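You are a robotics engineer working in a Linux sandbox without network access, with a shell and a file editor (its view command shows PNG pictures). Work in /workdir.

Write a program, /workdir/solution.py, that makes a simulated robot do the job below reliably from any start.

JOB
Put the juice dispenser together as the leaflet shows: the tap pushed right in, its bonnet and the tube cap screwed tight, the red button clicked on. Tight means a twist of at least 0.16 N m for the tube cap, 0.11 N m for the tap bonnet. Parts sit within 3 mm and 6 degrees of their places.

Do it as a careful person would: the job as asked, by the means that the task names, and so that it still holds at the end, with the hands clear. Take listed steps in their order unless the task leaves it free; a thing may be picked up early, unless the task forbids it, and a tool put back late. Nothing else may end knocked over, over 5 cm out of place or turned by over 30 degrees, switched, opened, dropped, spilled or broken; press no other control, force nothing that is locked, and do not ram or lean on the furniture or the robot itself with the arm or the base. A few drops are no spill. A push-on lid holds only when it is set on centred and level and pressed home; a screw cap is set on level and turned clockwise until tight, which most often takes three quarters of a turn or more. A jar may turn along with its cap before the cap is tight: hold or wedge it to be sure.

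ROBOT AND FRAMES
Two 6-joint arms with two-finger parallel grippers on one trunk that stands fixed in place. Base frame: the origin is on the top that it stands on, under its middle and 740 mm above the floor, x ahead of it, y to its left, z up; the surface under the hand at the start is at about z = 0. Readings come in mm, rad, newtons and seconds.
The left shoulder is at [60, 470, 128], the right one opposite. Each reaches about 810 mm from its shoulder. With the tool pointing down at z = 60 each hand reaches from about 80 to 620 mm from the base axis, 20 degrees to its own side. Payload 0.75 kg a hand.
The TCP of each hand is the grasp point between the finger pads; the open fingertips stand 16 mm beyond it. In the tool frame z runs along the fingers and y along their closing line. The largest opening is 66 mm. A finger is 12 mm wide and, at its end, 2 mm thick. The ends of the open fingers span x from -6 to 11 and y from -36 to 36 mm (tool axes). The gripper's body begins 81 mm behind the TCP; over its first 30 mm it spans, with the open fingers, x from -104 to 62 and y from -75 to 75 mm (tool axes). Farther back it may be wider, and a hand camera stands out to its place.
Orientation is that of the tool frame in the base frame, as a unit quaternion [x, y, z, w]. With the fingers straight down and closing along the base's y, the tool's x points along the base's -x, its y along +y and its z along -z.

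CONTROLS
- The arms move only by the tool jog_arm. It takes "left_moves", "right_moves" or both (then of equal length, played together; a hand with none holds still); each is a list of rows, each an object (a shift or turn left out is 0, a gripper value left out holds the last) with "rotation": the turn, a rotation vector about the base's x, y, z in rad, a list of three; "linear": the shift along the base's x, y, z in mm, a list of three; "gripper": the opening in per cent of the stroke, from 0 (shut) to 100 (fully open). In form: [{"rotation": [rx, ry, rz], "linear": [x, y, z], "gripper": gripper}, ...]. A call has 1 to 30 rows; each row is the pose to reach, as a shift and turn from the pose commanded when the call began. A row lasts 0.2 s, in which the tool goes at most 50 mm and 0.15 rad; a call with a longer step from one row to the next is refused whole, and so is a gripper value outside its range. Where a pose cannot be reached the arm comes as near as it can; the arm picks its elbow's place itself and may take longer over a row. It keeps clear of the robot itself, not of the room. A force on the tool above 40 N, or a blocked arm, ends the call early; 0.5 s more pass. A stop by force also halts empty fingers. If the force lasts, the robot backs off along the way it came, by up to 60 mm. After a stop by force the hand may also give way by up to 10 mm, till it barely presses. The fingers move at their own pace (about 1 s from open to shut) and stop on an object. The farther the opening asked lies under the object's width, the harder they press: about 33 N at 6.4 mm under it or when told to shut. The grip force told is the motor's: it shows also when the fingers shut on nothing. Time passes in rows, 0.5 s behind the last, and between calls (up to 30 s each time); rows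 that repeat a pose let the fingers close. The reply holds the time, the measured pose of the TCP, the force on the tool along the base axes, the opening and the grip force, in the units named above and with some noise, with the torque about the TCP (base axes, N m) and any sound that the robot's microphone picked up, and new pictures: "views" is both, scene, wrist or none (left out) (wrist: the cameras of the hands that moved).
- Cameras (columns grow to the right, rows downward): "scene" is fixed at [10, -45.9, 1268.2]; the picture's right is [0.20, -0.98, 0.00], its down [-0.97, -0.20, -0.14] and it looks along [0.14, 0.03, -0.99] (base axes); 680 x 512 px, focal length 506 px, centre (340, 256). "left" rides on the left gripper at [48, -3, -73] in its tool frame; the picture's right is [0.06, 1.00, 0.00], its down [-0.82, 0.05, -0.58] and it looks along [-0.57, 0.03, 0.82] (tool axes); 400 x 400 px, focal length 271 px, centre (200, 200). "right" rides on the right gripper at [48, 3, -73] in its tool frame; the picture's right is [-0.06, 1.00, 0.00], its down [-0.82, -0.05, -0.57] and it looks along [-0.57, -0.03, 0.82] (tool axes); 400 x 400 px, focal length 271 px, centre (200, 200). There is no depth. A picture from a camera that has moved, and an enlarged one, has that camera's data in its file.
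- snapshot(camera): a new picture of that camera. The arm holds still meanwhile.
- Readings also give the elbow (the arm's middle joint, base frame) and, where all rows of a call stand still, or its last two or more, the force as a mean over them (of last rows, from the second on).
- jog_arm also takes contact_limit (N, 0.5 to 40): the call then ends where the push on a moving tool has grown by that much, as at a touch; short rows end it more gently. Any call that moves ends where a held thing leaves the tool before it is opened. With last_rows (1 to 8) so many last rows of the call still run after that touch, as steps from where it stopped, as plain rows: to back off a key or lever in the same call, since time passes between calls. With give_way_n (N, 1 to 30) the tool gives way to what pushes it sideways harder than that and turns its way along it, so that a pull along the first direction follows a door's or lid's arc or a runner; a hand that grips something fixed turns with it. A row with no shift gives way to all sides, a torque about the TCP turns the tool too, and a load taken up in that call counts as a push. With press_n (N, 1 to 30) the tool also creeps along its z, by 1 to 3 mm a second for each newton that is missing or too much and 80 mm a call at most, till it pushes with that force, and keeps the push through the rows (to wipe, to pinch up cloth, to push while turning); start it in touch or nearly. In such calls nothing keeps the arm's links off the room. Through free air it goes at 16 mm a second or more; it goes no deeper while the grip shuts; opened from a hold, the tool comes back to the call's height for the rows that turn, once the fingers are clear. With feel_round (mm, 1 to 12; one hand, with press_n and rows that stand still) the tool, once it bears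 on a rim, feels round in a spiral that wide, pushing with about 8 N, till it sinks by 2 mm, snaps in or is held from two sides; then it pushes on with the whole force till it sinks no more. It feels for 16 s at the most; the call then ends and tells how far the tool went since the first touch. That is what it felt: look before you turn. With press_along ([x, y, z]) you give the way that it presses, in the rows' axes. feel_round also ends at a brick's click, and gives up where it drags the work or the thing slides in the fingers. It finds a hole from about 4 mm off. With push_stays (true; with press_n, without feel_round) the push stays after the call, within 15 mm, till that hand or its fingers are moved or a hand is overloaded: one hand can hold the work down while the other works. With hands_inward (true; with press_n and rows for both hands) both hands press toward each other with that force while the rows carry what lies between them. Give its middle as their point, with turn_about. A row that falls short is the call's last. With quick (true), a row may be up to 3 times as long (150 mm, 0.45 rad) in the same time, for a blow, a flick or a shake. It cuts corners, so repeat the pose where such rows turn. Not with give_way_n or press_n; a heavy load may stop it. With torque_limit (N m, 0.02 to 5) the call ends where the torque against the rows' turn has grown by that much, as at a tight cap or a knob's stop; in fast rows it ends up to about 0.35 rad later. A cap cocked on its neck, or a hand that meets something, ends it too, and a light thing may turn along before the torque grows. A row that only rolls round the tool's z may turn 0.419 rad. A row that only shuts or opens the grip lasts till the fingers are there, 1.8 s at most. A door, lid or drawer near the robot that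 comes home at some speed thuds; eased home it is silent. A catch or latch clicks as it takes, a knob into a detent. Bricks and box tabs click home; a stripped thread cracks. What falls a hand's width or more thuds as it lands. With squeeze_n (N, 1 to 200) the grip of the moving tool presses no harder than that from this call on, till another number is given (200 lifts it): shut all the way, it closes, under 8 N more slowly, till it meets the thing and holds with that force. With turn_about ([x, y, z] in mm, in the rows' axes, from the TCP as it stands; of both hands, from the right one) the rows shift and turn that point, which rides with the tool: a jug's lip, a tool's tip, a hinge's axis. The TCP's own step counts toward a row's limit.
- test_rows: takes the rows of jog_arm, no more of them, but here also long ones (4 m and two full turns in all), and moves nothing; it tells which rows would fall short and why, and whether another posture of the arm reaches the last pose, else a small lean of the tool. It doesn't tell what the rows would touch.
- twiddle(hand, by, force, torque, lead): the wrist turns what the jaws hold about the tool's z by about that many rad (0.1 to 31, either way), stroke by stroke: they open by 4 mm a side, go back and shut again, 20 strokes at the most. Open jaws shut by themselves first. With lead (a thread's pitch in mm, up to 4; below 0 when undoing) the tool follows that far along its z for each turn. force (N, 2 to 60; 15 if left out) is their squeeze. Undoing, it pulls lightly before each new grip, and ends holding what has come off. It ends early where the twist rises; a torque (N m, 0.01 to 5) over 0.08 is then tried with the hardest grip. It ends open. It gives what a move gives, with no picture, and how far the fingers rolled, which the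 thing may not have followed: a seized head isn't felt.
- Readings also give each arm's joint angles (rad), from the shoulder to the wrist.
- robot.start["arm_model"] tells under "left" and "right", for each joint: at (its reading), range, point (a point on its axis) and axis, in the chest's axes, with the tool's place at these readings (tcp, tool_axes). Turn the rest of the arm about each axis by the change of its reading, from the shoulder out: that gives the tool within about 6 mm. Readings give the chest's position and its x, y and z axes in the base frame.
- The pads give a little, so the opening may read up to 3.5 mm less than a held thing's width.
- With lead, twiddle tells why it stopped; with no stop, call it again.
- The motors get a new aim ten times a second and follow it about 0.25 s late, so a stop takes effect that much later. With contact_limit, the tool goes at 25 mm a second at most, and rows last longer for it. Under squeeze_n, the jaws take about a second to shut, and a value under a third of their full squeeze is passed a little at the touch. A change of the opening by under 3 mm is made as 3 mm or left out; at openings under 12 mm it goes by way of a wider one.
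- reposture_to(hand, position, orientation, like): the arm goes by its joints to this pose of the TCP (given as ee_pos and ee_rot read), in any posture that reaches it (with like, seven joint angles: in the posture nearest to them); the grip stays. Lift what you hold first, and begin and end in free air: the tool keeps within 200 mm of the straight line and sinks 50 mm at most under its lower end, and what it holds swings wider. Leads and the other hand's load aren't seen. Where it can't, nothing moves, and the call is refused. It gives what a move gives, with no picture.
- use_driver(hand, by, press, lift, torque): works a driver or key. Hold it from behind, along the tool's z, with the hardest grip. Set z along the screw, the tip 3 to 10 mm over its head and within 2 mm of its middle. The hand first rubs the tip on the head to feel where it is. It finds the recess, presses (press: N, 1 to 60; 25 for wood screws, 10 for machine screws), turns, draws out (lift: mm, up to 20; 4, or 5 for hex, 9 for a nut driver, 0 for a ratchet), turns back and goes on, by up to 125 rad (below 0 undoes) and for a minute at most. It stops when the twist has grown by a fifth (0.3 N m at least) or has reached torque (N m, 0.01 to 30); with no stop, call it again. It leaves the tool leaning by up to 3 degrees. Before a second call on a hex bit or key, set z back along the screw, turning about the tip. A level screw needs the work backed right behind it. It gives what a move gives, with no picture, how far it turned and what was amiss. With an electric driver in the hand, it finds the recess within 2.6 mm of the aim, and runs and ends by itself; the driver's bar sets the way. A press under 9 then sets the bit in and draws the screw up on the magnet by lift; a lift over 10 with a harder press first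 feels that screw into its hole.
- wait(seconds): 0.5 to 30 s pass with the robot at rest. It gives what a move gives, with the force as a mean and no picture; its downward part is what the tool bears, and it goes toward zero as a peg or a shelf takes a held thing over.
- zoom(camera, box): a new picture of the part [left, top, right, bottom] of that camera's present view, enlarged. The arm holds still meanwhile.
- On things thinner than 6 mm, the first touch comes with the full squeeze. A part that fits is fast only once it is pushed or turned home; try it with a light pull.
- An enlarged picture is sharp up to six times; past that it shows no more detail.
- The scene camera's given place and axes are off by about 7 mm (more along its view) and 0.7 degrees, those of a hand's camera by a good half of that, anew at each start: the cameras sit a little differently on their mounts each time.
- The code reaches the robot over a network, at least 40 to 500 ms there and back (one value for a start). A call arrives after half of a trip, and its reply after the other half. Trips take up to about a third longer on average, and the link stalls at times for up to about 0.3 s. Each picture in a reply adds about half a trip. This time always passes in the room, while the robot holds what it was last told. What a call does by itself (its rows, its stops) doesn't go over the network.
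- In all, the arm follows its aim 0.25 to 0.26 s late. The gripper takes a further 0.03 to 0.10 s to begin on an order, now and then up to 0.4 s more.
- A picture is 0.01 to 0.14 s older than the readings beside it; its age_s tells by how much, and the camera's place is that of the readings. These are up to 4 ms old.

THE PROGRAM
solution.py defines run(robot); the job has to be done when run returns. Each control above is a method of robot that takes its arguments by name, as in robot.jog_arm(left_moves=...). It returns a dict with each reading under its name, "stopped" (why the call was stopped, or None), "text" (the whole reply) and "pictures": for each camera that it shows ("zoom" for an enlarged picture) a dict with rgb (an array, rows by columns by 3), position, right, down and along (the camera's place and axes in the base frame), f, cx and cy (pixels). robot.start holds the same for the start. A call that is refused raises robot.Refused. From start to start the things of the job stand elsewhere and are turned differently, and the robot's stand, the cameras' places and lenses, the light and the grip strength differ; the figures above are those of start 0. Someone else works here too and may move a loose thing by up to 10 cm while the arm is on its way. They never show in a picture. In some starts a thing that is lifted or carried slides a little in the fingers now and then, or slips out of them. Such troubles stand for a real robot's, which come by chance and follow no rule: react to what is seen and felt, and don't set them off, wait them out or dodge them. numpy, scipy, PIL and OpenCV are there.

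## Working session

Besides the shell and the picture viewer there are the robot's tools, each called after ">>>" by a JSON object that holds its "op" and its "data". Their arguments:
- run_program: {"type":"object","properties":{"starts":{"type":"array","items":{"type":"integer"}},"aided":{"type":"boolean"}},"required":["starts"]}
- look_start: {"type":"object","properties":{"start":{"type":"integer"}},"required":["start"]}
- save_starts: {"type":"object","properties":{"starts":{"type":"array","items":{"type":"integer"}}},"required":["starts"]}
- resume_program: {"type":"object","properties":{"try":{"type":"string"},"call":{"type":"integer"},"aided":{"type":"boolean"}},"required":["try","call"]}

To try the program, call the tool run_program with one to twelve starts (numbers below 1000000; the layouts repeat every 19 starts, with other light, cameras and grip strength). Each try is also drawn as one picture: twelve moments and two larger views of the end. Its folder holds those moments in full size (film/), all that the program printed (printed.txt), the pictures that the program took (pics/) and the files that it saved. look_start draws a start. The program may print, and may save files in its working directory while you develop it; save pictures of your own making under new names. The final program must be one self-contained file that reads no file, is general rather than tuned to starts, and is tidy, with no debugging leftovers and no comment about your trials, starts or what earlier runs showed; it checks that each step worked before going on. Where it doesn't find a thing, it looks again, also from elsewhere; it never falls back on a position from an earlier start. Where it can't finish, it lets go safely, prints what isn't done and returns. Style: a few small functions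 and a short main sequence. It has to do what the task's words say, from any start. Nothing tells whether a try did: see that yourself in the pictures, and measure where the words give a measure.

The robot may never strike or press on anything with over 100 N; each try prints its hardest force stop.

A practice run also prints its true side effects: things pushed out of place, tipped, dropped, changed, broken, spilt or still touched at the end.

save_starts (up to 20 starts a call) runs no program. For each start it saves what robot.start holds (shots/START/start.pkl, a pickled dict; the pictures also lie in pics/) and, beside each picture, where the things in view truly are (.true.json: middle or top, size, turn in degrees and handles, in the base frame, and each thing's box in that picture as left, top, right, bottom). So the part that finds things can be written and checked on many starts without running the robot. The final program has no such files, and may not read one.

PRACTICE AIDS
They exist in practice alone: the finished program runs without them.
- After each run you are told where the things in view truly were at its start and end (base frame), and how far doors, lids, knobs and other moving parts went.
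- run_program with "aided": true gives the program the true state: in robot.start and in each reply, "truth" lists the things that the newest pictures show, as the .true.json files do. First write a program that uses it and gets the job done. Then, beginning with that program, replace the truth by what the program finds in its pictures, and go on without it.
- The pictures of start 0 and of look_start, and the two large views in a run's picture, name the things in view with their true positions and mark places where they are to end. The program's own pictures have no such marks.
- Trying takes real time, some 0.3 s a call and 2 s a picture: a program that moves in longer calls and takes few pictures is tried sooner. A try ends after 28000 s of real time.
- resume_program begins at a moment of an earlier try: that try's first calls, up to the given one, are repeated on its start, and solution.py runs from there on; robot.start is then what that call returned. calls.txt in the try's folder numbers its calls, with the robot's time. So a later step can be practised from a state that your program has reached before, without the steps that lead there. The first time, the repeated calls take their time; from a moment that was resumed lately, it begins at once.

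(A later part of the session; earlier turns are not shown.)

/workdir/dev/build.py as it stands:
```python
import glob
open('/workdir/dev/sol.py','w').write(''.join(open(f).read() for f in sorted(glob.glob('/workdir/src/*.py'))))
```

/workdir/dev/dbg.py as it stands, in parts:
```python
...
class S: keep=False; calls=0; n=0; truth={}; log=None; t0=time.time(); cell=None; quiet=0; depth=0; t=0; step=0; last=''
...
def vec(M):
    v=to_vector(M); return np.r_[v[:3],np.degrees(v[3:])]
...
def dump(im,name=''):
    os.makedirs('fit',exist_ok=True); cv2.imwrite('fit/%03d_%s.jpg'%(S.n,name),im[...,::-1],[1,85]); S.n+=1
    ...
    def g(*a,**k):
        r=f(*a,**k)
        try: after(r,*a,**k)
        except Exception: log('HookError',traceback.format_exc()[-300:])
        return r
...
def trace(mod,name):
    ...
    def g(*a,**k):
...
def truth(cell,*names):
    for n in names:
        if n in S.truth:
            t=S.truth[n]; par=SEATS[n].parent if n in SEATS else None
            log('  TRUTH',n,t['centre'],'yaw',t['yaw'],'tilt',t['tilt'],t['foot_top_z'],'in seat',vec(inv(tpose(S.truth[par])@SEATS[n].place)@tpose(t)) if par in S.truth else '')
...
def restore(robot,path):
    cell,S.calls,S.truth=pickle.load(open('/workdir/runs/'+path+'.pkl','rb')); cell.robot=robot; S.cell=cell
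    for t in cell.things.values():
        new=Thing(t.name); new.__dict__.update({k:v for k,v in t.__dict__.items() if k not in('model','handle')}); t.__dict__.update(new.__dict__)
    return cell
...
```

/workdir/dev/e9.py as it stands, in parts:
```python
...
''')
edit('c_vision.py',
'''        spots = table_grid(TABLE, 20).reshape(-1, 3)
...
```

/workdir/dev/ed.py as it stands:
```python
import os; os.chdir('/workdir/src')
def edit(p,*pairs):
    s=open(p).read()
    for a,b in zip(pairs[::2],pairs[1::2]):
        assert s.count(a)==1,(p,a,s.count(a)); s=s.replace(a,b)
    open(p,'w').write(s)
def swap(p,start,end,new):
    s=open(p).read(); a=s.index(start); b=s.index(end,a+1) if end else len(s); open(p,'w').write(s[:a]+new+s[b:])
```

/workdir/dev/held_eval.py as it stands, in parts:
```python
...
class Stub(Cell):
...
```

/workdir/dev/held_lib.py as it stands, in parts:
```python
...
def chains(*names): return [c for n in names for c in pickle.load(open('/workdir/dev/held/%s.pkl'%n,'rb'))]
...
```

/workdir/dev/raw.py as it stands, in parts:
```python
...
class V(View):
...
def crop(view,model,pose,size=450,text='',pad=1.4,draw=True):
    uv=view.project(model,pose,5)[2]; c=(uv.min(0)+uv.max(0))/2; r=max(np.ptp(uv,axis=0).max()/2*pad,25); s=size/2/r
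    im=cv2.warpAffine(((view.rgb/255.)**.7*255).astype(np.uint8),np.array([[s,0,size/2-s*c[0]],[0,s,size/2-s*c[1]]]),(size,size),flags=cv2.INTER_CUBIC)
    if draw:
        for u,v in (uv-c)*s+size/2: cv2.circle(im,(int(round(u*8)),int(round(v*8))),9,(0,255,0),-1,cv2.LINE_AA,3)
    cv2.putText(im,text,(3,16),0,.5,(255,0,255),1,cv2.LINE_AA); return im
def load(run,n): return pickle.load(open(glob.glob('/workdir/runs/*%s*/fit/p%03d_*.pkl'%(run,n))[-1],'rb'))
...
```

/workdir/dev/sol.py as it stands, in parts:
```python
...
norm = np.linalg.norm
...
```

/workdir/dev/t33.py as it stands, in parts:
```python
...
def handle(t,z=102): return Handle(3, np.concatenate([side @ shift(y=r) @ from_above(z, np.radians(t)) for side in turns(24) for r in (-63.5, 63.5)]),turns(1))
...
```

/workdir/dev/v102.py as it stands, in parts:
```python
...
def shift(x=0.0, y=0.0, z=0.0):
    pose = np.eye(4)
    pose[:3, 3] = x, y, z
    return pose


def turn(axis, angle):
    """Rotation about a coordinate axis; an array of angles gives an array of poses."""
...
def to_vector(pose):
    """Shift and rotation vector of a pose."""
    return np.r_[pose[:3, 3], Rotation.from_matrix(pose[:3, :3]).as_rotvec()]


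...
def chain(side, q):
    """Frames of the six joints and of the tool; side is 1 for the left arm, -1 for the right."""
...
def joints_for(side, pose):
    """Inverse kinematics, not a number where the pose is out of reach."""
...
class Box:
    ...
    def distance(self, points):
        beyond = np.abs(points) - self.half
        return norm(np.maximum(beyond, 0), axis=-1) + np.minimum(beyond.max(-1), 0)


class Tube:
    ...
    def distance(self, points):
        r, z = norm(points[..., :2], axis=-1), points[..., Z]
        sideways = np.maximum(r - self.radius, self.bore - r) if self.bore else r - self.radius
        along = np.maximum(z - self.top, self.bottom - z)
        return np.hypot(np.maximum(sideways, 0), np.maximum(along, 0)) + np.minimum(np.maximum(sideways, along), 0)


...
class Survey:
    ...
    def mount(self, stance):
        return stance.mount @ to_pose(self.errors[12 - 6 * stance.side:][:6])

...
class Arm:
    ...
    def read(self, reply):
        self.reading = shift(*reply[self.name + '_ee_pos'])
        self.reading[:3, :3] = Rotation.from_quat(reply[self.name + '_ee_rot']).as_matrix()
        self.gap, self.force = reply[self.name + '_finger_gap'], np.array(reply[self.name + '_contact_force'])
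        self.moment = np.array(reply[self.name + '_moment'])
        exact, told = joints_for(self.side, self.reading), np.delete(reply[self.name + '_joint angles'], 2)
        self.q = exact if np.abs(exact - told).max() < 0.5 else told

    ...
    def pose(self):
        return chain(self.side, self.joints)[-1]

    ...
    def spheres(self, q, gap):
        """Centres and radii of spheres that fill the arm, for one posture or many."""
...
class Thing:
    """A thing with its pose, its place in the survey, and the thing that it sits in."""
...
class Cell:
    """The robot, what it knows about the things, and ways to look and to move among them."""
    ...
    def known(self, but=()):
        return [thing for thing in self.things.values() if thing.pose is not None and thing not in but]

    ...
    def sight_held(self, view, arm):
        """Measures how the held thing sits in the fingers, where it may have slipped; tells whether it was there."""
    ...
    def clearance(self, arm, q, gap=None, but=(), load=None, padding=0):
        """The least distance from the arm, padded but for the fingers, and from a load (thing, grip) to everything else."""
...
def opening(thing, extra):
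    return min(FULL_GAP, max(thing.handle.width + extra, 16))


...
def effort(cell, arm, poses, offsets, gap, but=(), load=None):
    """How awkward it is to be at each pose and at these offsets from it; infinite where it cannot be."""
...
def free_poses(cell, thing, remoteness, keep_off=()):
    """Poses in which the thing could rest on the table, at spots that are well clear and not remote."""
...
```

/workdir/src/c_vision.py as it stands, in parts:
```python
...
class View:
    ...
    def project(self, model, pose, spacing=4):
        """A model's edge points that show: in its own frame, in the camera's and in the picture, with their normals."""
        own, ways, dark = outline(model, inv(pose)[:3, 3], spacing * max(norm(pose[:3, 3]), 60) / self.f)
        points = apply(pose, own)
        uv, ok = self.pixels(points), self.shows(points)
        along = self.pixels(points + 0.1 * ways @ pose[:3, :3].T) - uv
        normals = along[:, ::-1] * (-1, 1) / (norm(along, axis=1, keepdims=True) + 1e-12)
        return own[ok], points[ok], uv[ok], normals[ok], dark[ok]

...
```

View /workdir/pics/a.png

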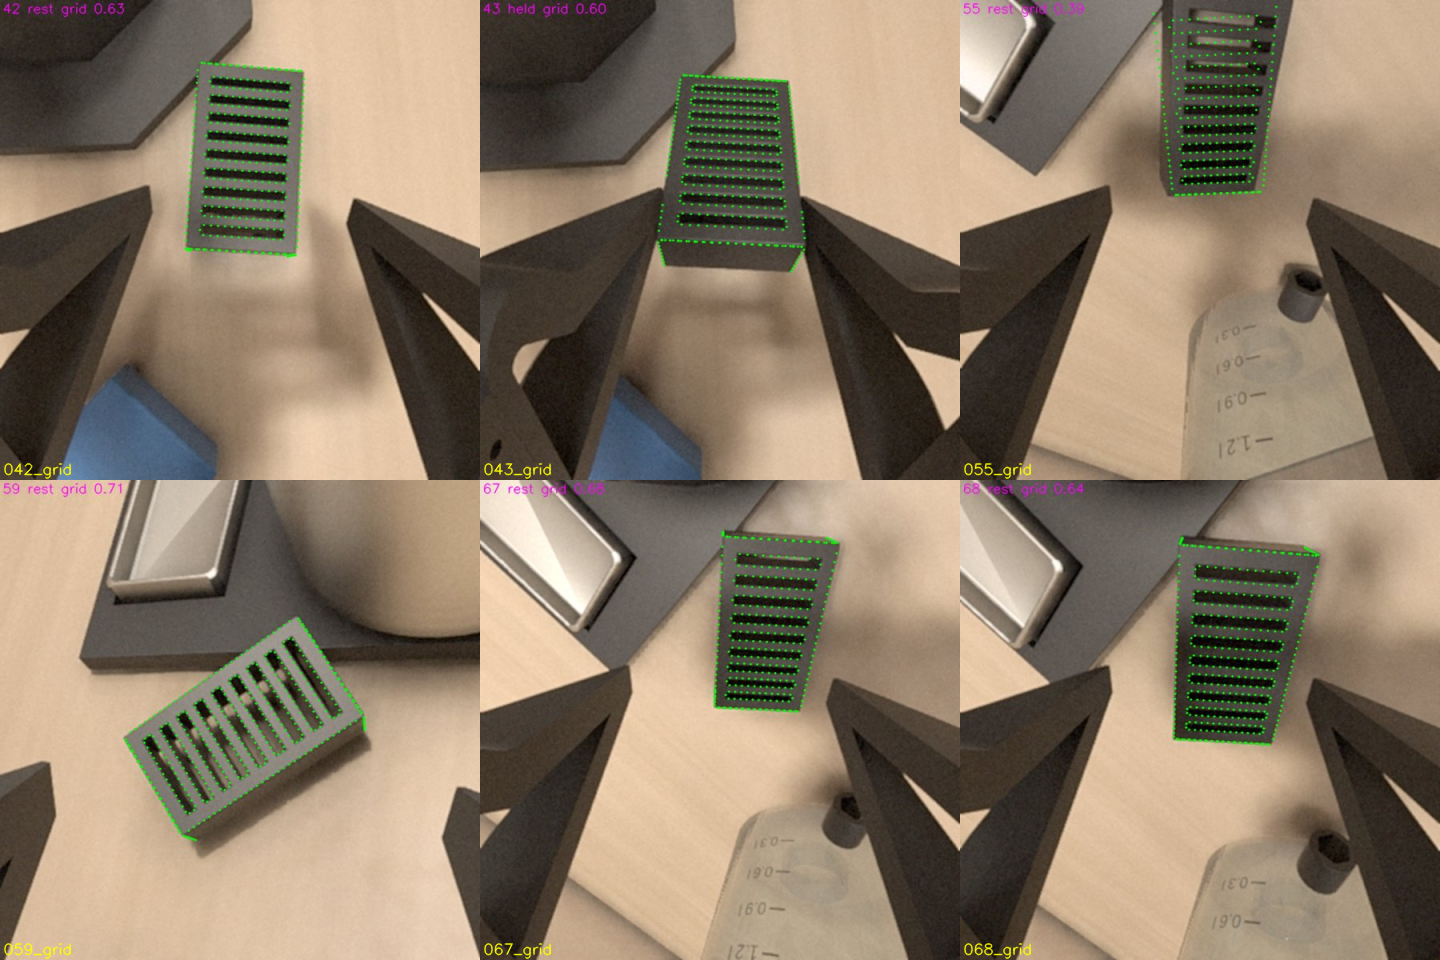

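```bash
cd /workdir/dev; export PYTHONPATH=.:$PYTHONPATH; cat ../runs/*/printed.txt | grep -E "left the tool|not properly|swung" | sed 's/stopped in row.*/left/' | sort | uniq -c; for s in 0 1 2 4 5 6 7 9 10 11 14; do echo -n "s$s:$(grep -l "=== STEP $s " ../runs/*/log.txt | wc -l) "; done; echo; cat > t37.py <<'E'
from raw import *
run='102_start254'; cell=restore(None,run+'/ck1'); arm=cell.left; a=load(run,43); g=cell.things['grid']
arm.held=g; arm.grip=cell.survey.mount(arm.lens.stance)@a['pose']; g.pose=arm.pose@arm.grip
print(vec(inv(arm.grip)@PADS))
handy=np.array([260,240,0])
poses=np.array([pose@spin for pose in free_poses(cell,g,lambda s:norm(s-handy,axis=1)) for spin in g.handle.turns])
c=effort(cell,arm,poses@inv(arm.grip),LIFT,opening(g,10),[g]); print(len(c),np.isfinite(c).sum(),c.min(),vec(poses[c.argmin()]))
tool=shift(z=35)@poses[c.argmin()]@inv(arm.grip); q=joints_for(1,tool); print(tool[:3,3],tool[:3,2],q,cell.clearance(arm,q,46,[g]))
ce,r=arm.spheres(q,46); print([f[:3,3].round() for f in chain(1,q)])
for t in cell.known(but=[g]): d=distance(t.model,t.pose,ce)-r; print(t.name,t.pose[:3,3],d.min().round(),S.truth[t.name]['centre'])
E
python3 t37.py
```

```text
      5 block: the block is not properly in the hand
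      1 bonnet: left
      1 bonnet: the bonnet is not properly in the hand
      3 grid: left
      1 grid: the grid has swung too far in the fingers
      2 grid: the grid is not properly in the hand
      2 lid: left
      3 pan: left
      1 plunger: the plunger has swung too far in the fingers
      4 plunger: the plunger is not properly in the hand
      2 tank: left
      1 tank: the tank is not properly in the hand
      2 tap: left
      1 tube: the tube has swung too far in the fingers
      4 tube: the tube is not properly in the hand
      1 {'stopped': 'left
s0:63 s1:56 s2:53 s4:52 s5:49 s6:42 s7:40 s9:40 s10:40 s11:38 s14:31 
[ -32.5    0.3   20.7 -152.2    1.   -94.5]
144 0 inf [240. 220.   0.   0.   0.   0.]
[198.6 220.3  60.1] [ 0.9  0.  -0.4] [ 1.7  0.2  2.5 -1.2  1.2 -0.5] -14.091164142064569
[array([ 60., 470., 128.]), array([ 60., 470., 128.]), array([ 42., 360., 413.]), array([ 20., 219., 149.]), array([ 20., 219., 149.]), array([ 20., 219., 149.]), array([199., 220.,  60.])]
stand [200.6  57.9  -0. ] 39.0 [244.0, 53.0, 74.0]
pan [322.   57.    4.7] 128.0 [322.0, 52.0, 14.0]
block [ 80.2 220.   -0.2] -14.0 [80.0, 217.0, 11.0]
tank [372.2 340.3  -0.1] 99.0 [363.0, 329.0, 60.0]
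tap [  38.2 -173.8   12.2] 279.0 [44.0, -154.0, 12.0]
plunger [ 208.3 -345.8    9.9] 493.0 [205.0, -348.0, 35.0]
bonnet [ 169. -175.    0.] 314.0 [167.0, -177.0, 8.0]
button [ 248.7 -475.2   -0. ] 625.0 [244.0, -478.0, 8.0]
tube [486.2 -36.6   0.1] 335.0 [483.0, -41.0, 60.0]
cap [ 361.6 -172.6   -0.1] 374.0 [359.0, -176.0, 8.0]
lid [ 370.4 -319.2   -0.1] 464.0 [367.0, -323.0, 24.0]
holder [ 230.9 -311.8   -0.1] 410.0 [227.0, -314.0, 14.0]
leaflet [ 583.3 -319.8    0.1] 415.0 [575.0, -320.0, 133.0]Traceback (most recent call last):
  File "/workdir/dev/t37.py", line 10, in <module>
    for t in cell.known(but=[g]): d=distance(t.model,t.pose,ce)-r; print(t.name,t.pose[:3,3],d.min().round(),S.truth[t.name]['centre'])
                                                                                                             ~~~~~~~^^^^^^^^
KeyError: 'pole'
```

```bash
cd /workdir/dev; export PYTHONPATH=.:$PYTHONPATH; for s in 255 257 258; do echo "#### $s"; ./lg 102_start$s "=== STEP 6" "is_seated|recover" | grep -v " stand score" | grep -v "> enter" | cut -c1-150 | head -34; done
```

```text
#### 255
=== STEP 6 fit the plunger #465 t858
> fetch plunger #465 t858
-> pick right plunger #465 t858
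 fit 101 rest ok r plunger score 0.64 n 69 sur 0.2 moved [0.5 -0.3 0. -0. -0. -0. ] vs truth [2.3 0.3 -0.1 0. 0. 0. ]
 fit 102 rest ok r plunger score 0.69 n 72 sur 0.1 moved [0.2 -0.1 0. 0. 0. 0. ] vs truth [2.2 0.1 -0.1 -0. 0. 0. ]
 fit 103 held ok r plunger score 0.70 n 51 sur 1.5 moved [-5.1 7.8 0.6 9. 5.2 0. ] vs truth [9.4 5.7 0.4 -8.3 -5.5 1. ]
 [0.4, 0.62, 0.65, 0.63, 0.47, 0.69]
> brace left #475 t870
> insert right #485 t885
 fit 104 held ok r plunger score 0.65 n 71 sur 1.1 moved [1.2 -1.9 0. -2.7 -1.5 -0. ] vs truth [0.5 -0.6 -2.3 0.6 -3.2 10. ]
 [0.29, 0.64, 0.6, 0.4, 0.48, 0.38]
 fit 105 rest ok r tap score 0.67 n 256 sur 1.5 moved [1.2 -0.8 -0.7 1.2 -0. -0.2] vs truth [-0.1 -0.1 0.3 1.4 -0.1 0.1]
 fit 106 held ok r plunger score 0.61 n 73 sur 0.8 moved [-0.1 -0.7 -0.1 0.1 0.1 0. ] vs truth [2. -2. -1.8 -0.8 -0.3 7. ]
 [0.28, 0.6, 0.61, 0.48, 0.43, 0.46]
 fit 107 rest ok r tap score 0.67 n 274 sur 0.5 moved [-0.3 -0. -0.2 0. -0.1 0. ] vs truth [-0.5 -0.1 0.2 1.4 -0.1 0.2]
-< enter False
 fit 108 held ok r plunger score 0.68 n 86 sur 0.4 moved [-0.1 0.6 0. 0.5 0.3 0. ] vs truth [1.9 -2.2 -1.8 -1.2 0.4 6. ]
 [0.25, 0.68, 0.57, 0.51, 0.49, 0.46]
 fit 109 rest ok r tap score 0.64 n 275 sur 1.4 moved [-0.5 -1.1 -0.7 1. -0.1 -0.7] vs truth [-0.1 -0.5 0.4 1.3 -0.2 -0. ]
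-< enter False
 fit 110 held ok r plunger score 0.70 n 89 sur 0.4 moved [-0.3 0.2 0. 0.2 -0. -0.1] vs truth [1.9 -1.9 -1.7 -0.6 -0.2 7. ]
 [0.24, 0.69, 0.62, 0.45, 0.4, 0.51]
 fit 111 rest ok r tap score 0.68 n 272 sur 1.3 moved [0.1 -0.8 -0.6 1. -0.2 -0.6] vs truth [-0.1 -0.2 0.4 1.2 -0.2 -0.2]
-< enter False
 fit 112 held ok r plunger score 0.66 n 85 sur 0.5 moved [0.5 -0.4 -0. -0.3 -0.1 0.1] vs truth [1.2 -1.3 -1.4 -0.7 -0.7 7. ]
 [0.17, 0.66, 0.71, 0.48, 0.28, 0.6]
 fit 113 rest ok r tap score 0.67 n 273 sur 1.5 moved [-0.2 -1. -0.7 1.1 -0. -0.8] vs truth [-0.4 -0.4 0.3 1.4 -0. -0.4]
-< enter False
 fit 114 held ok r plunger score 0.65 n 87 sur 0.4 moved [-0.4 0.2 -0. 0.1 0.1 0. ] vs truth [2. -1.9 -2. -0.8 -0.3 6. ]
 [0.37, 0.65, 0.68, 0.45, 0.41, 0.57]
 fit 115 rest ok r tap score 0.65 n 275 sur 1.3 moved [0.2 -1. -0.6 1. -0.2 -0.5] vs truth [-0.2 -0.4 0.4 1.3 -0.3 -0.2]
-< enter False
 fit 116 held ok r plunger score 0.68 n 93 sur 0.5 moved [0.3 -0.1 -0. 0.3 -0. -0.1] vs truth [1.4 -1.8 -1.7 -0.8 0. 6. ]
 [0.38, 0.68, 0.63, 0.54, 0.36, 0.63]
#### 257
=== STEP 6 fit the plunger #493 t1061
> fetch plunger #493 t1061
-> pick right plunger #493 t1061
 fit 111 rest ok r plunger score 0.47 n 69 sur 0.1 moved [-0.1 -0.1 0. -0. 0. -0. ] vs truth [-2.8 -2.3 -0.1 0. 0. 0. ]
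 fit 112 rest ok r plunger score 0.48 n 74 sur 0.1 moved [-0. 0. 0. 0. -0. 0.] vs truth [-2.8 -2.3 -0.1 0. 0. 0. ]
 fit 113 held ok r plunger score 0.56 n 53 sur 1.8 moved [-5. 6.3 0.6 6.5 5.5 -0. ] vs truth [3.4 2.3 -0.8 -6.8 -4.5 1. ]
 [0.33, 0.47, 0.5, 0.5, 0.27, 0.55]
> brace left #503 t1075
> insert right #516 t1094
 fit 114 held ok r plunger score 0.50 n 78 sur 0.6 moved [0.4 0. 0. -0.6 -0.5 0. ] vs truth [2.7 -4.7 -0.3 0.1 -1.1 8. ]
 [0.19, 0.5, 0.39, 0.41, 0.46, 0.54]
 fit 115 rest ok r tap score 0.69 n 236 sur 1.3 moved [1.2 -0.2 -0.1 0.7 -0.5 -0.5] vs truth [2.3 0.7 1.6 0.6 -0.4 -1.2]
 fit 116 held ok r plunger score 0.54 n 91 sur 0.6 moved [0.2 -0.2 -0. 0.4 0.3 0. ] vs truth [2.1 -4.8 1.6 -0.3 0.6 7. ]
 [0.29, 0.54, 0.38, 0.41, 0.46, 0.34]
 fit 117 rest ok r tap score 0.66 n 264 sur 0.6 moved [-0. -0. -0. 0.2 -0. -0.1] vs truth [2.1 0.7 1.6 0.8 -0.4 -1.2]
-< enter False
 fit 118 held ok r plunger score 0.49 n 81 sur 0.4 moved [0.4 -0.1 -0. -0.4 -0.4 0. ] vs truth [2.2 -4.2 1.3 -0.4 -0.5 7. ]
 [0.27, 0.49, 0.47, 0.39, 0.47, 0.55]
 fit 119 rest ok r tap score 0.68 n 253 sur 1.5 moved [-0.4 -0.6 -0.3 0.9 -0.4 -1.3] vs truth [1.7 0.3 1.4 0.8 -0.3 -1.5]
-< enter False
 fit 120 held ok r plunger score 0.55 n 86 sur 0.4 moved [-0.3 0. -0. 0.3 0.1 -0.1] vs truth [2.9 -4.6 1.5 -0.5 0.4 7. ]
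 [0.3, 0.55, 0.5, 0.42, 0.33, 0.43]
 fit 121 rest ok r tap score 0.66 n 264 sur 1.4 moved [0. -0.4 -0.2 0.9 -0.3 -1.1] vs truth [1.6 1.6 1.5 0.8 -0.3 -1.5]
-< enter False
 fit 122 held ok r plunger score 0.55 n 77 sur 0.5 moved [-0.3 -0.1 -0. 0.1 -0.1 -0.1] vs truth [2.6 -4.7 0.8 -0.2 0. 7. ]
 [0.21, 0.55, 0.54, 0.41, 0.33, 0.48]
 fit 123 rest ok r tap score 0.65 n 263 sur 1.2 moved [-0.5 -0.6 -0.2 0.6 -0.4 -1.2] vs truth [1.4 1.4 1.4 0.6 -0.4 -0.6]
-< enter False
 fit 124 held ok r plunger score 0.49 n 74 sur 0.7 moved [0.3 0.4 0. -0.3 -0.2 0. ] vs truth [2.6 -4.4 1.5 -0.3 -0.3 7. ]
 [0.31, 0.49, 0.39, 0.43, 0.44, 0.47]
 fit 125 rest ok r tap score 0.67 n 271 sur 1.8 moved [-2.9 -2.3 -0.2 0.7 -0.5 -2.4] vs truth [1.7 1.1 1.5 0.7 -0.4 -1. ]
-< enter False
 fit 126 held ok r plunger score 0.47 n 106 sur 1.0 moved [-5. 5.2 0.5 7.5 6.3 -0.1] vs truth [5.9 -12.2 1.7 -4. 9.3 7. ]
 [0.22, 0.4, 0.34, 0.38, 0.35, 0.47]
#### 258
=== STEP 6 fit the plunger #502 t1170
> fetch plunger #502 t1170
-> pick right plunger #502 t1170
 fit 117 rest ok r plunger score 0.62 n 70 sur 0.3 moved [0.7 -0.7 -0. -0. 0.1 -0. ] vs truth [-5.9 -2. -0.1 0. -0. 0. ]
 fit 118 rest ok r plunger score 0.65 n 76 sur 0.3 moved [0. -0.1 0. -0.1 0.1 -0. ] vs truth [-6.1 -2. -0.1 0.1 -0.1 0. ]
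 fit 119 held ok r plunger score 0.61 n 45 sur 0.7 moved [0.9 -0.6 -0.1 -0.6 -0.6 -0. ] vs truth [-6.4 -2.3 -0.7 0.4 0.7 1. ]
 [0.39, 0.61, 0.63, 0.64, 0.39, 0.59]
> brace left #511 t1184
> insert right #521 t1201
 fit 120 held FAIL r plunger score 0.40 n 87 sur 1.0 moved [-3.9 4.9 0. 5.6 4.6 -0. ] vs truth [-2.6 -7.9 0.2 -1.5 7.1 1. ]
 [0.34, 0.27, 0.28, 0.37, 0.29, 0.38, 0.4, 0.31, 0.24, 0.35, 0.26, 0.24, 0.28, 0.31, 0.24, 0.33, 0.16, 0.23, 0.22]
XXXX insert raised: the plunger is not properly in the hand ['insert', 'line_up', 'look_at_seat', 'check_hold']
```

```bash
cd /workdir/dev; export PYTHONPATH=.:$PYTHONPATH; cat > t38.py <<'E'
from raw import *
ims=[]
for run,n in ('102_start255',103),('102_start255',104),('102_start257',113),('102_start258',119),('102_start258',120):
    a=load(run,n); v=V(a); v.mask[:]=0; v.blockers=[]
    print(v.f)
    ims.append(np.vstack([crop(v,MODELS['plunger'],p,330,'%s %d'%(run[-3:],n),1.5,d) for p,d in((a['guess'],0),(a['guess'],1),(a['pose'],1))]))
cv2.imwrite('/workdir/pics/a.png',np.hstack(ims)[...,::-1])
E
python3 t38.py
```

```text
271.0
541.9
271.0
271.0
541.9
```

View /workdir/pics/a.png

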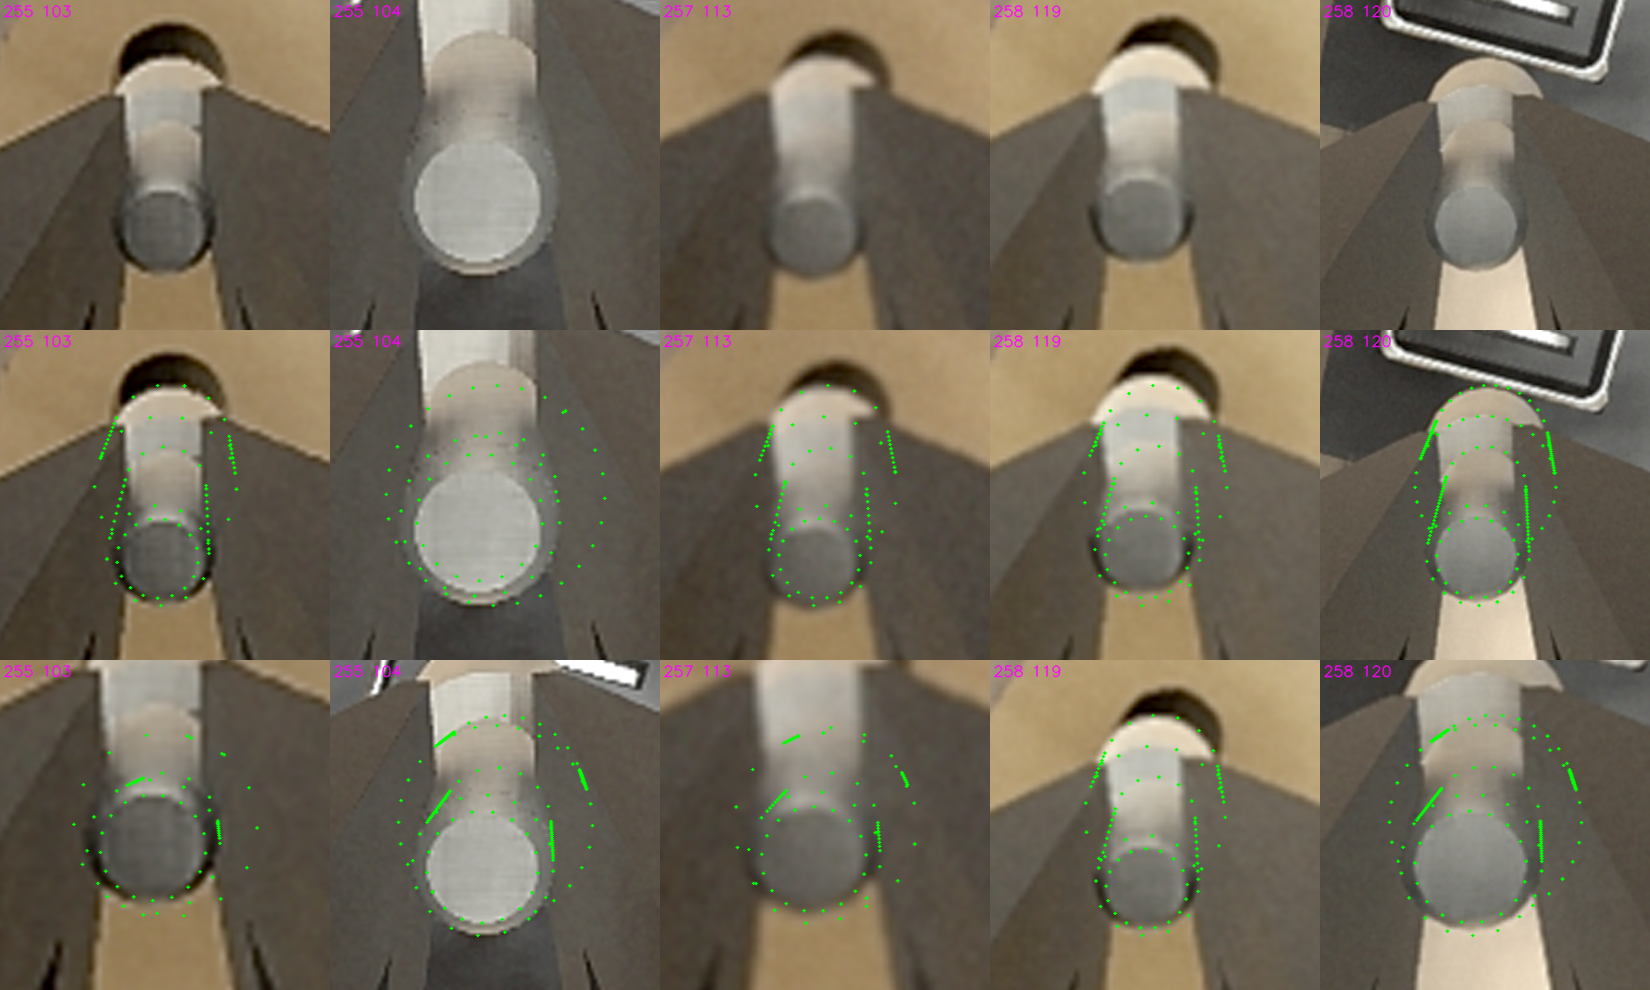

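```bash
cd /workdir/dev; cat held_set.py held_eval.py; ls -la held
```

```text
import sys,glob,pickle,re; sys.path.insert(0,'/workdir/dev')
from dbg import *
MID={'stand':(0,-44.3,73.5),'pan':(0,0,8),'grid':(0,0,10.5),'block':(0,0,10.5),'tank':(0,-11.3,60),'tap':(0,22,-4.3),'plunger':(0,0,25),'bonnet':(0,0,8),'button':(0,0,8),'tube':(0,0,60),'cap':(0,0,8),'lid':(0,0,23),'holder':(0,0,14)}
def err(a,pose=None):
    return apply(a['camera']@(a['pose'] if pose is None else pose),np.array(MID[a['name']],float))-np.array(a['truth']['centre'])
if __name__=='__main__':
    chains=[]
    for d in sorted(glob.glob('/workdir/runs/07[5-9]*')+glob.glob('/workdir/runs/08*')+glob.glob('/workdir/runs/1*')):
        if not os.path.exists(d+'/log.txt') or not glob.glob(d+'/fit/p*'): continue
        cks=sorted(glob.glob(d+'/ck*.pkl'),key=os.path.getsize)
        if not cks: continue
        cell=pickle.load(open(cks[-1],'rb'))[0]
        mounts={a.name[0]:cell.survey.mount(a.lens.stance) for a in cell.arms}
        ev=[]; gap={'l':0,'r':0}
        for l in open(d+'/log.txt'):
            m=re.match(r'\s+fit (\d+) (held|rest) (ok|FAIL) (l|r) (\w+)',l)
            g=re.search(r'jog_ (l|r) .* gap ([\d.]+)',l)
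            if g: gap[g.group(1)]=float(g.group(2))
            if m: ev.append((int(m.group(1)),*m.groups()[1:],gap[m.group(4)]))
            elif re.match(r'-*> pick',l): ev.append('pick')
            elif re.match(r'-*> enter',l): ev.append('enter')
        load=lambda e: pickle.load(open(d+'/fit/p%03d_%s.pkl'%(e[0],e[4]),'rb'))
        cur=None; entered=0
        for i,e in enumerate(ev):
            if e=='pick': cur=None; entered=0; continue
            if e=='enter': entered+=1; continue
            if e[1]!='held': continue
            a=load(e)
            if not a['truth']: continue
            ref=None
            for j in (i+1,i+2,i-1):
                if 0<=j<len(ev) and not isinstance(ev[j],str) and ev[j][1:4]==('rest','ok',e[3]):
                    b=load(ev[j])
                    if b['truth'] and (norm((b['camera']-a['camera'])[:3,3])<(3 if j>i else 40)):
                        Tb=tpose(b['truth']); Wb=b['camera']@b['pose']
                        ref=err(b)+((a['camera']-b['camera'])[:3,3] if j>i else 0); break
            a.update(ref=ref,side=e[3],mount=mounts[e[3]],gap=e[5],id='%s:%d'%(d.split('/')[-1],e[0]),ok=e[2]=='ok',entered=entered)
            if cur is None or e[4] in WATCHED: cur=[]; chains.append(cur)
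            if len(cur)<6: cur.append(a)
    pickle.dump(chains,open('/workdir/dev/held.pkl','wb'))
    print(len(chains),sum(map(len,chains)))
from held_lib import *
from multiprocessing import Pool
import types
class Stub(Cell):
    def __init__(s,a): s.survey=types.SimpleNamespace(mount=lambda st:a['mount'])
    def in_view(s,*a): pass
def replay(job):
    i,slide,swing=job; c=CH[i]; name=c[0]['name']; t=Thing(name); out=[]
    grip=c[0]['mount']@c[0]['guess']
    for k,a in enumerate(c[:3]):
        if a['entered']: break
        arm=types.SimpleNamespace(held=t,grip=grip,pose=a['camera']@inv(a['mount']),gap=a['gap'])
        if k==min(1,len(c)-1):
            down=-arm.pose[Z,:3]*(1,0,1)
            arm.grip=shift(*-slide*down)@PADS@turn(Y,swing*(-1)**i)@inv(PADS)@grip
        v=V(a)
        ok=Stub(a).sight_held(v,arm); grip=arm.grip
        pose=inv(a['mount'])@grip
        tilt=np.degrees(np.arccos(min(1,(a['camera']@pose)[2,2])))-a['truth']['tilt']
        if a['ref'] is not None: out.append((name,a['id'],k,ok,err(a,pose)-a['ref'],tilt,pose))
    return out
def evaluate(names,slide=0,swing=0,show=4.5,every=1):
    idx=[i for i,c in enumerate(CH) if c[0]['name'] in names and not c[0]['entered'] and c[0]['ok']][::every]
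    with Pool(2) as p: R=[r for r in p.map(replay,[(i,slide,swing) for i in idx]) if r]
    for n in names:
        L=[r[-1] for r in R if r[0][0]==n and (r[-1][2]>0 or n in WATCHED)]
        if not L: continue
        E=np.array([r[4] for r in L]); h=norm(E[:,:2],axis=1); T=np.array([r[5] for r in L])
        print('%-8s slide %d swing %.2f n %2d fail %d  h med %.1f p90 %.1f max %.1f | z med %.1f sd %.1f max %.1f | tilt %.1f'%(n,slide,swing,len(L),sum(not all(x[3] for x in r) for r in R if r[0][0]==n),np.median(h),np.percentile(h,90),h.max(),np.median(E[:,2]),E[:,2].std(),np.abs(E[:,2]).max(),np.abs(T).mean()),
          ' '.join(r[1].replace('_start','/') for r in L if norm(r[4]*(1.5,1.5,1)-(0,0,np.median(E[:,2])))>show)[:70],flush=True)
    return R
cv2.setNumThreads(1)
ALL='pan grid block plunger bonnet button tube cap lid tap tank'.split()
if __name__=='__main__':
    names=ALL if sys.argv[1]=='all' else sys.argv[1].split(',')
    CH=chains(*names)
    for s in sys.argv[2:] or ['0,0']: evaluate(names,*eval(s))
total 752700
drwxr-xr-x 2 agent agent      4096 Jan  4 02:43 .
drwxr-xr-x 4 agent agent      4096 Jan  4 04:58 ..
-rw-r--r-- 1 agent agent  78557061 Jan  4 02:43 block.pkl
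-rw-r--r-- 1 agent agent  70829975 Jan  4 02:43 bonnet.pkl
-rw-r--r-- 1 agent agent  52157364 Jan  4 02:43 button.pkl
-rw-r--r-- 1 agent agent  58596060 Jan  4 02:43 cap.pkl
-rw-r--r-- 1 agent agent 103022732 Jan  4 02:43 grid.pkl
-rw-r--r-- 1 agent agent  39246991 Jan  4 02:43 lid.pkl
-rw-r--r-- 1 agent agent 101735620 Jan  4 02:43 pan.pkl
-rw-r--r-- 1 agent agent  61815750 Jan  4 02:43 plunger.pkl
-rw-r--r-- 1 agent agent  39925507 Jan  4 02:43 tank.pkl
-rw-r--r-- 1 agent agent 106241398 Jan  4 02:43 tap.pkl
-rw-r--r-- 1 agent agent  58596382 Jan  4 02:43 tube.pkl
```

```bash
cd /workdir/dev; export PYTHONPATH=.:$PYTHONPATH; python3 - <<'E'
s=open('held_set.py').read()
s=s.replace("""    pickle.dump(chains,open('/workdir/dev/held.pkl','wb'))""","""    for n in {c[0]['name'] for c in chains}: pickle.dump([c for c in chains if c[0]['name']==n],open('/workdir/dev/held/%s.pkl'%n,'wb'))""").replace("if len(cur)<6:","if len(cur)<3:")
open('held_set.py','w').write(s)
s=open('held_eval.py').read()
s=s.replace("| tilt %.1f'","| tilt %.1f max %.1f'").replace("np.abs(T).mean()),","np.abs(T).mean(),np.abs(T).max()),")
open('held_eval.py','w').write(s)
E
time python3 held_set.py; time python3 held_eval.py plunger,tube 0,0
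```

```text
770 1615
plunger  slide 0 swing 0.00 n 43 fail 1  h med 0.9 p90 1.6 max 4.8 | z med -1.6 sd 1.1 max 4.1 | tilt 1.0 max 7.9 100/227:135 102/255:106
tube     slide 0 swing 0.00 n 38 fail 0  h med 1.2 p90 1.9 max 4.8 | z med 0.3 sd 1.3 max 5.2 | tilt 0.6 max 1.4 102/253:216
real	0m17.578s
user	0m2.670s
sys	0m3.818s

real	1m44.053s
user	3m12.295s
sys	0m2.420s
```

```bash
cd /workdir/dev; export PYTHONPATH=.:$PYTHONPATH; python3 - <<'E'
s=open('held_eval.py').read()
s=s.replace("np.abs(T).mean(),np.abs(T).max()),","np.abs(T).mean(),np.abs(T).max()),'first>2:',sum(abs(r[0][5])>2 for r in R if r[0][0]==n),")
open('held_eval.py','w').write(s)
from ed import *
edit('c_vision.py',"""        normals = along[:, ::-1] * (-1, 1) / (norm(along, axis=1, keepdims=True) + 1e-12)
""","""        lengths = norm(along, axis=1) + 1e-12
        normals = along[:, ::-1] * (-1, 1) / lengths[:, None]
        # An edge that runs away from the camera keeps only as many points as it has room for.
        ok &= np.diff(np.floor(np.cumsum(np.minimum(15 * lengths * np.abs(points[:, Z]) / self.f, 1))), prepend=0) > 0
""")
E
python3 build.py; time python3 held_eval.py plunger,tube 0,0
```

```text
plunger  slide 0 swing 0.00 n 43 fail 0  h med 0.8 p90 1.2 max 1.6 | z med -1.6 sd 1.1 max 4.1 | tilt 0.5 max 2.1 first>2: 1 
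tube     slide 0 swing 0.00 n 38 fail 0  h med 1.2 p90 1.9 max 4.4 | z med 0.3 sd 1.3 max 5.0 | tilt 0.6 max 1.4 first>2: 0 102/253:216
real	1m45.637s
user	3m14.155s
sys	0m2.713s
```

```bash
cd /workdir/dev; export PYTHONPATH=.:$PYTHONPATH; cat > held_tab.py <<'E'
from held_eval import *
import held_eval
def table(job):
    i,slide,swing=job; c=CH[i]; t=Thing(c[0]['name']); out=[]
    for k,a in enumerate(c[:2]):
        if a['entered']: break
        grip=c[0]['mount']@c[0]['guess']; pose=a['camera']@inv(a['mount']); down=-pose[Z,:3]*(1,0,1)
        arm=types.SimpleNamespace(held=t,grip=shift(*-slide*down)@PADS@turn(Y,swing*(-1)**i)@inv(PADS)@grip,pose=pose,gap=a['gap'])
        g0=arm.grip; st=Stub(a); rec=[]
        def match(view,thing,guess,cov):
            f=Cell.match(st,view,thing,guess,cov); d=inv(PADS)@a['mount']@guess@inv(g0)@PADS
            rec.append(dict(slid=round(norm(d[:3,3])/norm(down)),swung=round(to_vector(d)[4],2),tight=cov[:3,:3].trace()<.5,score=f.score,count=f.count,sur=f.surprise,
              tilt=np.degrees(np.arccos(min(1,(a['camera']@f.pose)[2,2])))-a['truth']['tilt'],err=None if a['ref'] is None else err(a,f.pose)-a['ref'])); return f
        st.match=match; st.sight_held(V(a),arm); out.append((t.name,a['id'],k,slide,swing,rec))
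    return out
if __name__=='__main__':
    for n in sys.argv[1].split(','):
        CH=chains(n); idx=[i for i,c in enumerate(CH) if not c[0]['entered'] and c[0]['ok']]
        with Pool(2) as p: R=sum(p.map(table,[(i,0,0) for i in idx]+[(i,8,0) for i in idx[::3]]+[(i,0,.2) for i in idx[1::3]]),[])
        pickle.dump(R,open('held/tab_%s.pkl'%n,'wb'))
E
cat > held_sel.py <<'E'
import pickle,sys,numpy as np
from numpy.linalg import norm
CL={'tank': 0.45, 'bonnet': 0.75, 'tap': 0.85,'plunger':.8,'tube':.75}
def doubt(r): return 0 if r['tight'] else {0:.02,3:.09,8:.13,14:.16}.get(r['slid'],9) if not r['swung'] else .08 if abs(r['swung'])<.3 and not r['slid'] else 9
for n in sys.argv[1].split(','):
    R=pickle.load(open('held/tab_%s.pkl'%n,'rb')); cl=CL.get(n,1)
    zs=np.median([rec[1]['err'][2] for *_,sl,sw,rec in R if rec[1]['err'] is not None and not sl and not sw])
    for chance in None,.35,.2,0:
        line='%-8s chance %-5s'%(n,chance)
        for case in (0,0),(8,0),(0,.2):
            M=[]
            for _,id,k,sl,sw,rec in R:
                if (sl,sw)!=case or rec[0]['err'] is None: continue
                rec=[r for r in rec[:7] if doubt(r)<9]; most=max(r['count'] for r in rec)
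                val=lambda r:(r['score'] if chance is None else chance*cl+(r['score']-chance*cl)*r['count']/most)*np.exp(-.008*r['sur']**2)-doubt(r)*cl
                bad=lambda r: abs(r['tilt'])>2.5 or abs(r['err'][2]-zs)>4
                g=[val(r) for r in rec if not bad(r)]; b=[val(r) for r in rec if bad(r)]
                if g: M.append(max(g)-max(b,default=-1))
            line+=' | %s n%d wrong %d margins'%(case,len(M),sum(m<0 for m in M))+' '.join('%5.2f'%x for x in np.percentile(M,[0,5,50]))
        print(line)
E
time python3 held_tab.py plunger,tube,bonnet,button; python3 held_sel.py plunger,tube,bonnet,button
```

```text
plunger  chance None  | (0, 0) n88 wrong 1 margins-0.03  0.06  0.14 | (8, 0) n30 wrong 4 margins-0.08 -0.04  0.07 | (0, 0.2) n28 wrong 6 margins-0.03 -0.02  0.07
plunger  chance 0.35  | (0, 0) n88 wrong 2 margins-0.05  0.04  0.12 | (8, 0) n30 wrong 7 margins-0.10 -0.05  0.03 | (0, 0.2) n28 wrong 8 margins-0.02 -0.02  0.04
plunger  chance 0.2   | (0, 0) n88 wrong 2 margins-0.07  0.03  0.11 | (8, 0) n30 wrong 8 margins-0.11 -0.06  0.02 | (0, 0.2) n28 wrong 9 margins-0.06 -0.03  0.04
plunger  chance 0     | (0, 0) n88 wrong 7 margins-0.09 -0.01  0.07 | (8, 0) n30 wrong 13 margins-0.12 -0.10  0.00 | (0, 0.2) n28 wrong 10 margins-0.10 -0.07  0.03
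tube     chance None  | (0, 0) n82 wrong 1 margins-0.01  0.07  0.25 | (8, 0) n28 wrong 1 margins-0.04  0.03  0.17 | (0, 0.2) n27 wrong 0 margins 0.10  0.16  0.26
tube     chance 0.35  | (0, 0) n82 wrong 1 margins-0.01  0.06  0.23 | (8, 0) n28 wrong 2 margins-0.05 -0.00  0.12 | (0, 0.2) n27 wrong 0 margins 0.06  0.11  0.25
tube     chance 0.2   | (0, 0) n82 wrong 1 margins-0.02  0.05  0.23 | (8, 0) n28 wrong 2 margins-0.06 -0.01  0.12 | (0, 0.2) n27 wrong 0 margins 0.05  0.09  0.24
tube     chance 0     | (0, 0) n82 wrong 1 margins-0.03  0.05  0.23 | (8, 0) n28 wrong 3 margins-0.06 -0.01  0.11 | (0, 0.2) n27 wrong 0 margins 0.03  0.07  0.22
bonnet   chance None  | (0, 0) n93 wrong 11 margins-0.26 -0.12  0.10 | (8, 0) n28 wrong 4 margins-0.40 -0.22  0.22 | (0, 0.2) n29 wrong 5 margins-0.17 -0.07  0.10
bonnet   chance 0.35  | (0, 0) n93 wrong 11 margins-0.24 -0.12  0.11 | (8, 0) n28 wrong 4 margins-0.31 -0.16  0.18 | (0, 0.2) n29 wrong 6 margins-0.17 -0.05  0.11
bonnet   chance 0.2   | (0, 0) n93 wrong 11 margins-0.24 -0.13  0.11 | (8, 0) n28 wrong 3 margins-0.30 -0.14  0.17 | (0, 0.2) n29 wrong 6 margins-0.17 -0.06  0.12
bonnet   chance 0     | (0, 0) n93 wrong 13 margins-0.23 -0.12  0.11 | (8, 0) n28 wrong 3 margins-0.29 -0.12  0.15 | (0, 0.2) n29 wrong 6 margins-0.17 -0.06  0.13
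button   chance None  | (0, 0) n76 wrong 1 margins-0.02  0.08  0.22 | (8, 0) n25 wrong 0 margins 0.15  0.17  0.29 | (0, 0.2) n26 wrong 0 margins 0.01  0.01  0.18
button   chance 0.35  | (0, 0) n76 wrong 1 margins-0.04  0.07  0.25 | (8, 0) n25 wrong 0 margins 0.13  0.14  0.21 | (0, 0.2) n26 wrong 3 margins-0.04 -0.03  0.15
button   chance 0.2   | (0, 0) n76 wrong 1 margins-0.04  0.06  0.26 | (8, 0) n25 wrong 0 margins 0.12  0.14  0.21 | (0, 0.2) n26 wrong 4 margins-0.05 -0.04  0.15
button   chance 0     | (0, 0) n76 wrong 1 margins-0.02  0.04  0.28 | (8, 0) n25 wrong 0 margins 0.10  0.13  0.20 | (0, 0.2) n26 wrong 5 margins-0.07 -0.07  0.17
real	3m41.363s
user	7m0.503s
sys	0m1.949s
```

```bash
cd /workdir/dev; export PYTHONPATH=.:$PYTHONPATH; cat > t39.py <<'E'
import sys; sys.argv=[0,'']
import pickle,numpy as np
def doubt(r): return 0 if r['tight'] else {0:.02,3:.09,8:.13,14:.16}.get(r['slid'],9) if not r['swung'] else .08 if abs(r['swung'])<.3 and not r['slid'] else 9
for n in 'bonnet','plunger','tube':
  R=pickle.load(open('held/tab_%s.pkl'%n,'rb'))
  for _,id,k,sl,sw,rec in R:
    if sl or sw or rec[0]['err'] is None: continue
    b=max(rec[:7],key=lambda r:r['score']*np.exp(-.008*r['sur']**2)-doubt(r)*.75)
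    if abs(b['tilt'])>2.5 or abs(b['err'][2])>4: print(n,id,k,b['slid'],b['swung'],'%.2f tilt %.1f'%(b['score'],b['tilt']),b['err'].round(1),'| tight %.2f %.1f'%(rec[0]['score'],rec[0]['tilt']),rec[0]['err'].round(1))
E
python3 t39.py
```

```text
bonnet 075_start87:126 1 0 0.0 0.43 tilt 3.7 [-0.  -1.1 -0.8] | tight 0.29 0.3 [ 0.2 -0.7 -0.4]
bonnet 078_start82:120 1 0 0.0 0.53 tilt -4.2 [ 0.8 -0.  -2.1] | tight 0.25 -0.7 [ 2.   0.4 -2.2]
bonnet 080_start105:159 0 0 -0.0 0.66 tilt 3.0 [ 0.2  1.1 -0.9] | tight 0.45 0.3 [ 0.8  0.6 -1. ]
bonnet 085_start112:169 1 0 0.22 0.44 tilt 3.0 [ 0.5  0.4 -1.7] | tight 0.26 -0.2 [-0.2  1.  -1.9]
bonnet 086_start115:131 0 0 -0.0 0.81 tilt 2.7 [ 0.2 -0.3 -0.2] | tight 0.12 0.3 [-0.4  1.4  0.1]
bonnet 086_start115:132 1 0 -0.0 0.78 tilt -2.7 [-0.4 -0.8 -1.9] | tight 0.14 -0.6 [-1.9 -1.9 -1.7]
bonnet 100_start224:208 1 0 -0.0 0.68 tilt 2.9 [ 0.8  1.  -1.9] | tight 0.56 0.4 [ 0.7  0.8 -1.9]
bonnet 100_start232:169 1 0 -0.0 0.41 tilt 2.5 [ 0.  -0.1 -0.8] | tight 0.32 -0.4 [ 0.1 -0.1 -0.6]
bonnet 102_start247:118 1 0 0.22 0.64 tilt 11.3 [-1.8  0.2 -3.7] | tight 0.43 0.1 [-0.9 -0.9 -3.8]
bonnet 102_start257:156 0 0 -0.0 0.63 tilt 2.7 [ 1.7 -0.7 -0.2] | tight 0.22 -0.3 [-0.1  0.  -0.4]
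bonnet 102_start265:140 1 0 0.0 0.42 tilt 3.0 [-0.6  0.7 -0.9] | tight 0.16 0.9 [-1.2  1.5 -0.7]
plunger 100_start227:164 0 0 -0.0 0.50 tilt -3.1 [-0.3  0.6 -0.7] | tight 0.09 -6.9 [ 1.3  3.  -2.4]
plunger 102_start256:115 1 3 -0.0 0.58 tilt 0.4 [ 0.1  0.1 -4.6] | tight 0.23 0.7 [-0.2  0.9 -1.9]
tube 080_start103:210 0 3 0.0 0.43 tilt -0.5 [-0.7  2.4 -6.7] | tight 0.28 0.3 [-0.2  0.3 -2.8]
tube 102_start265:201 1 8 0.0 0.47 tilt 1.2 [-3.   0.1  9.5] | tight 0.13 1.8 [-2.5  0.5 18.6]
```

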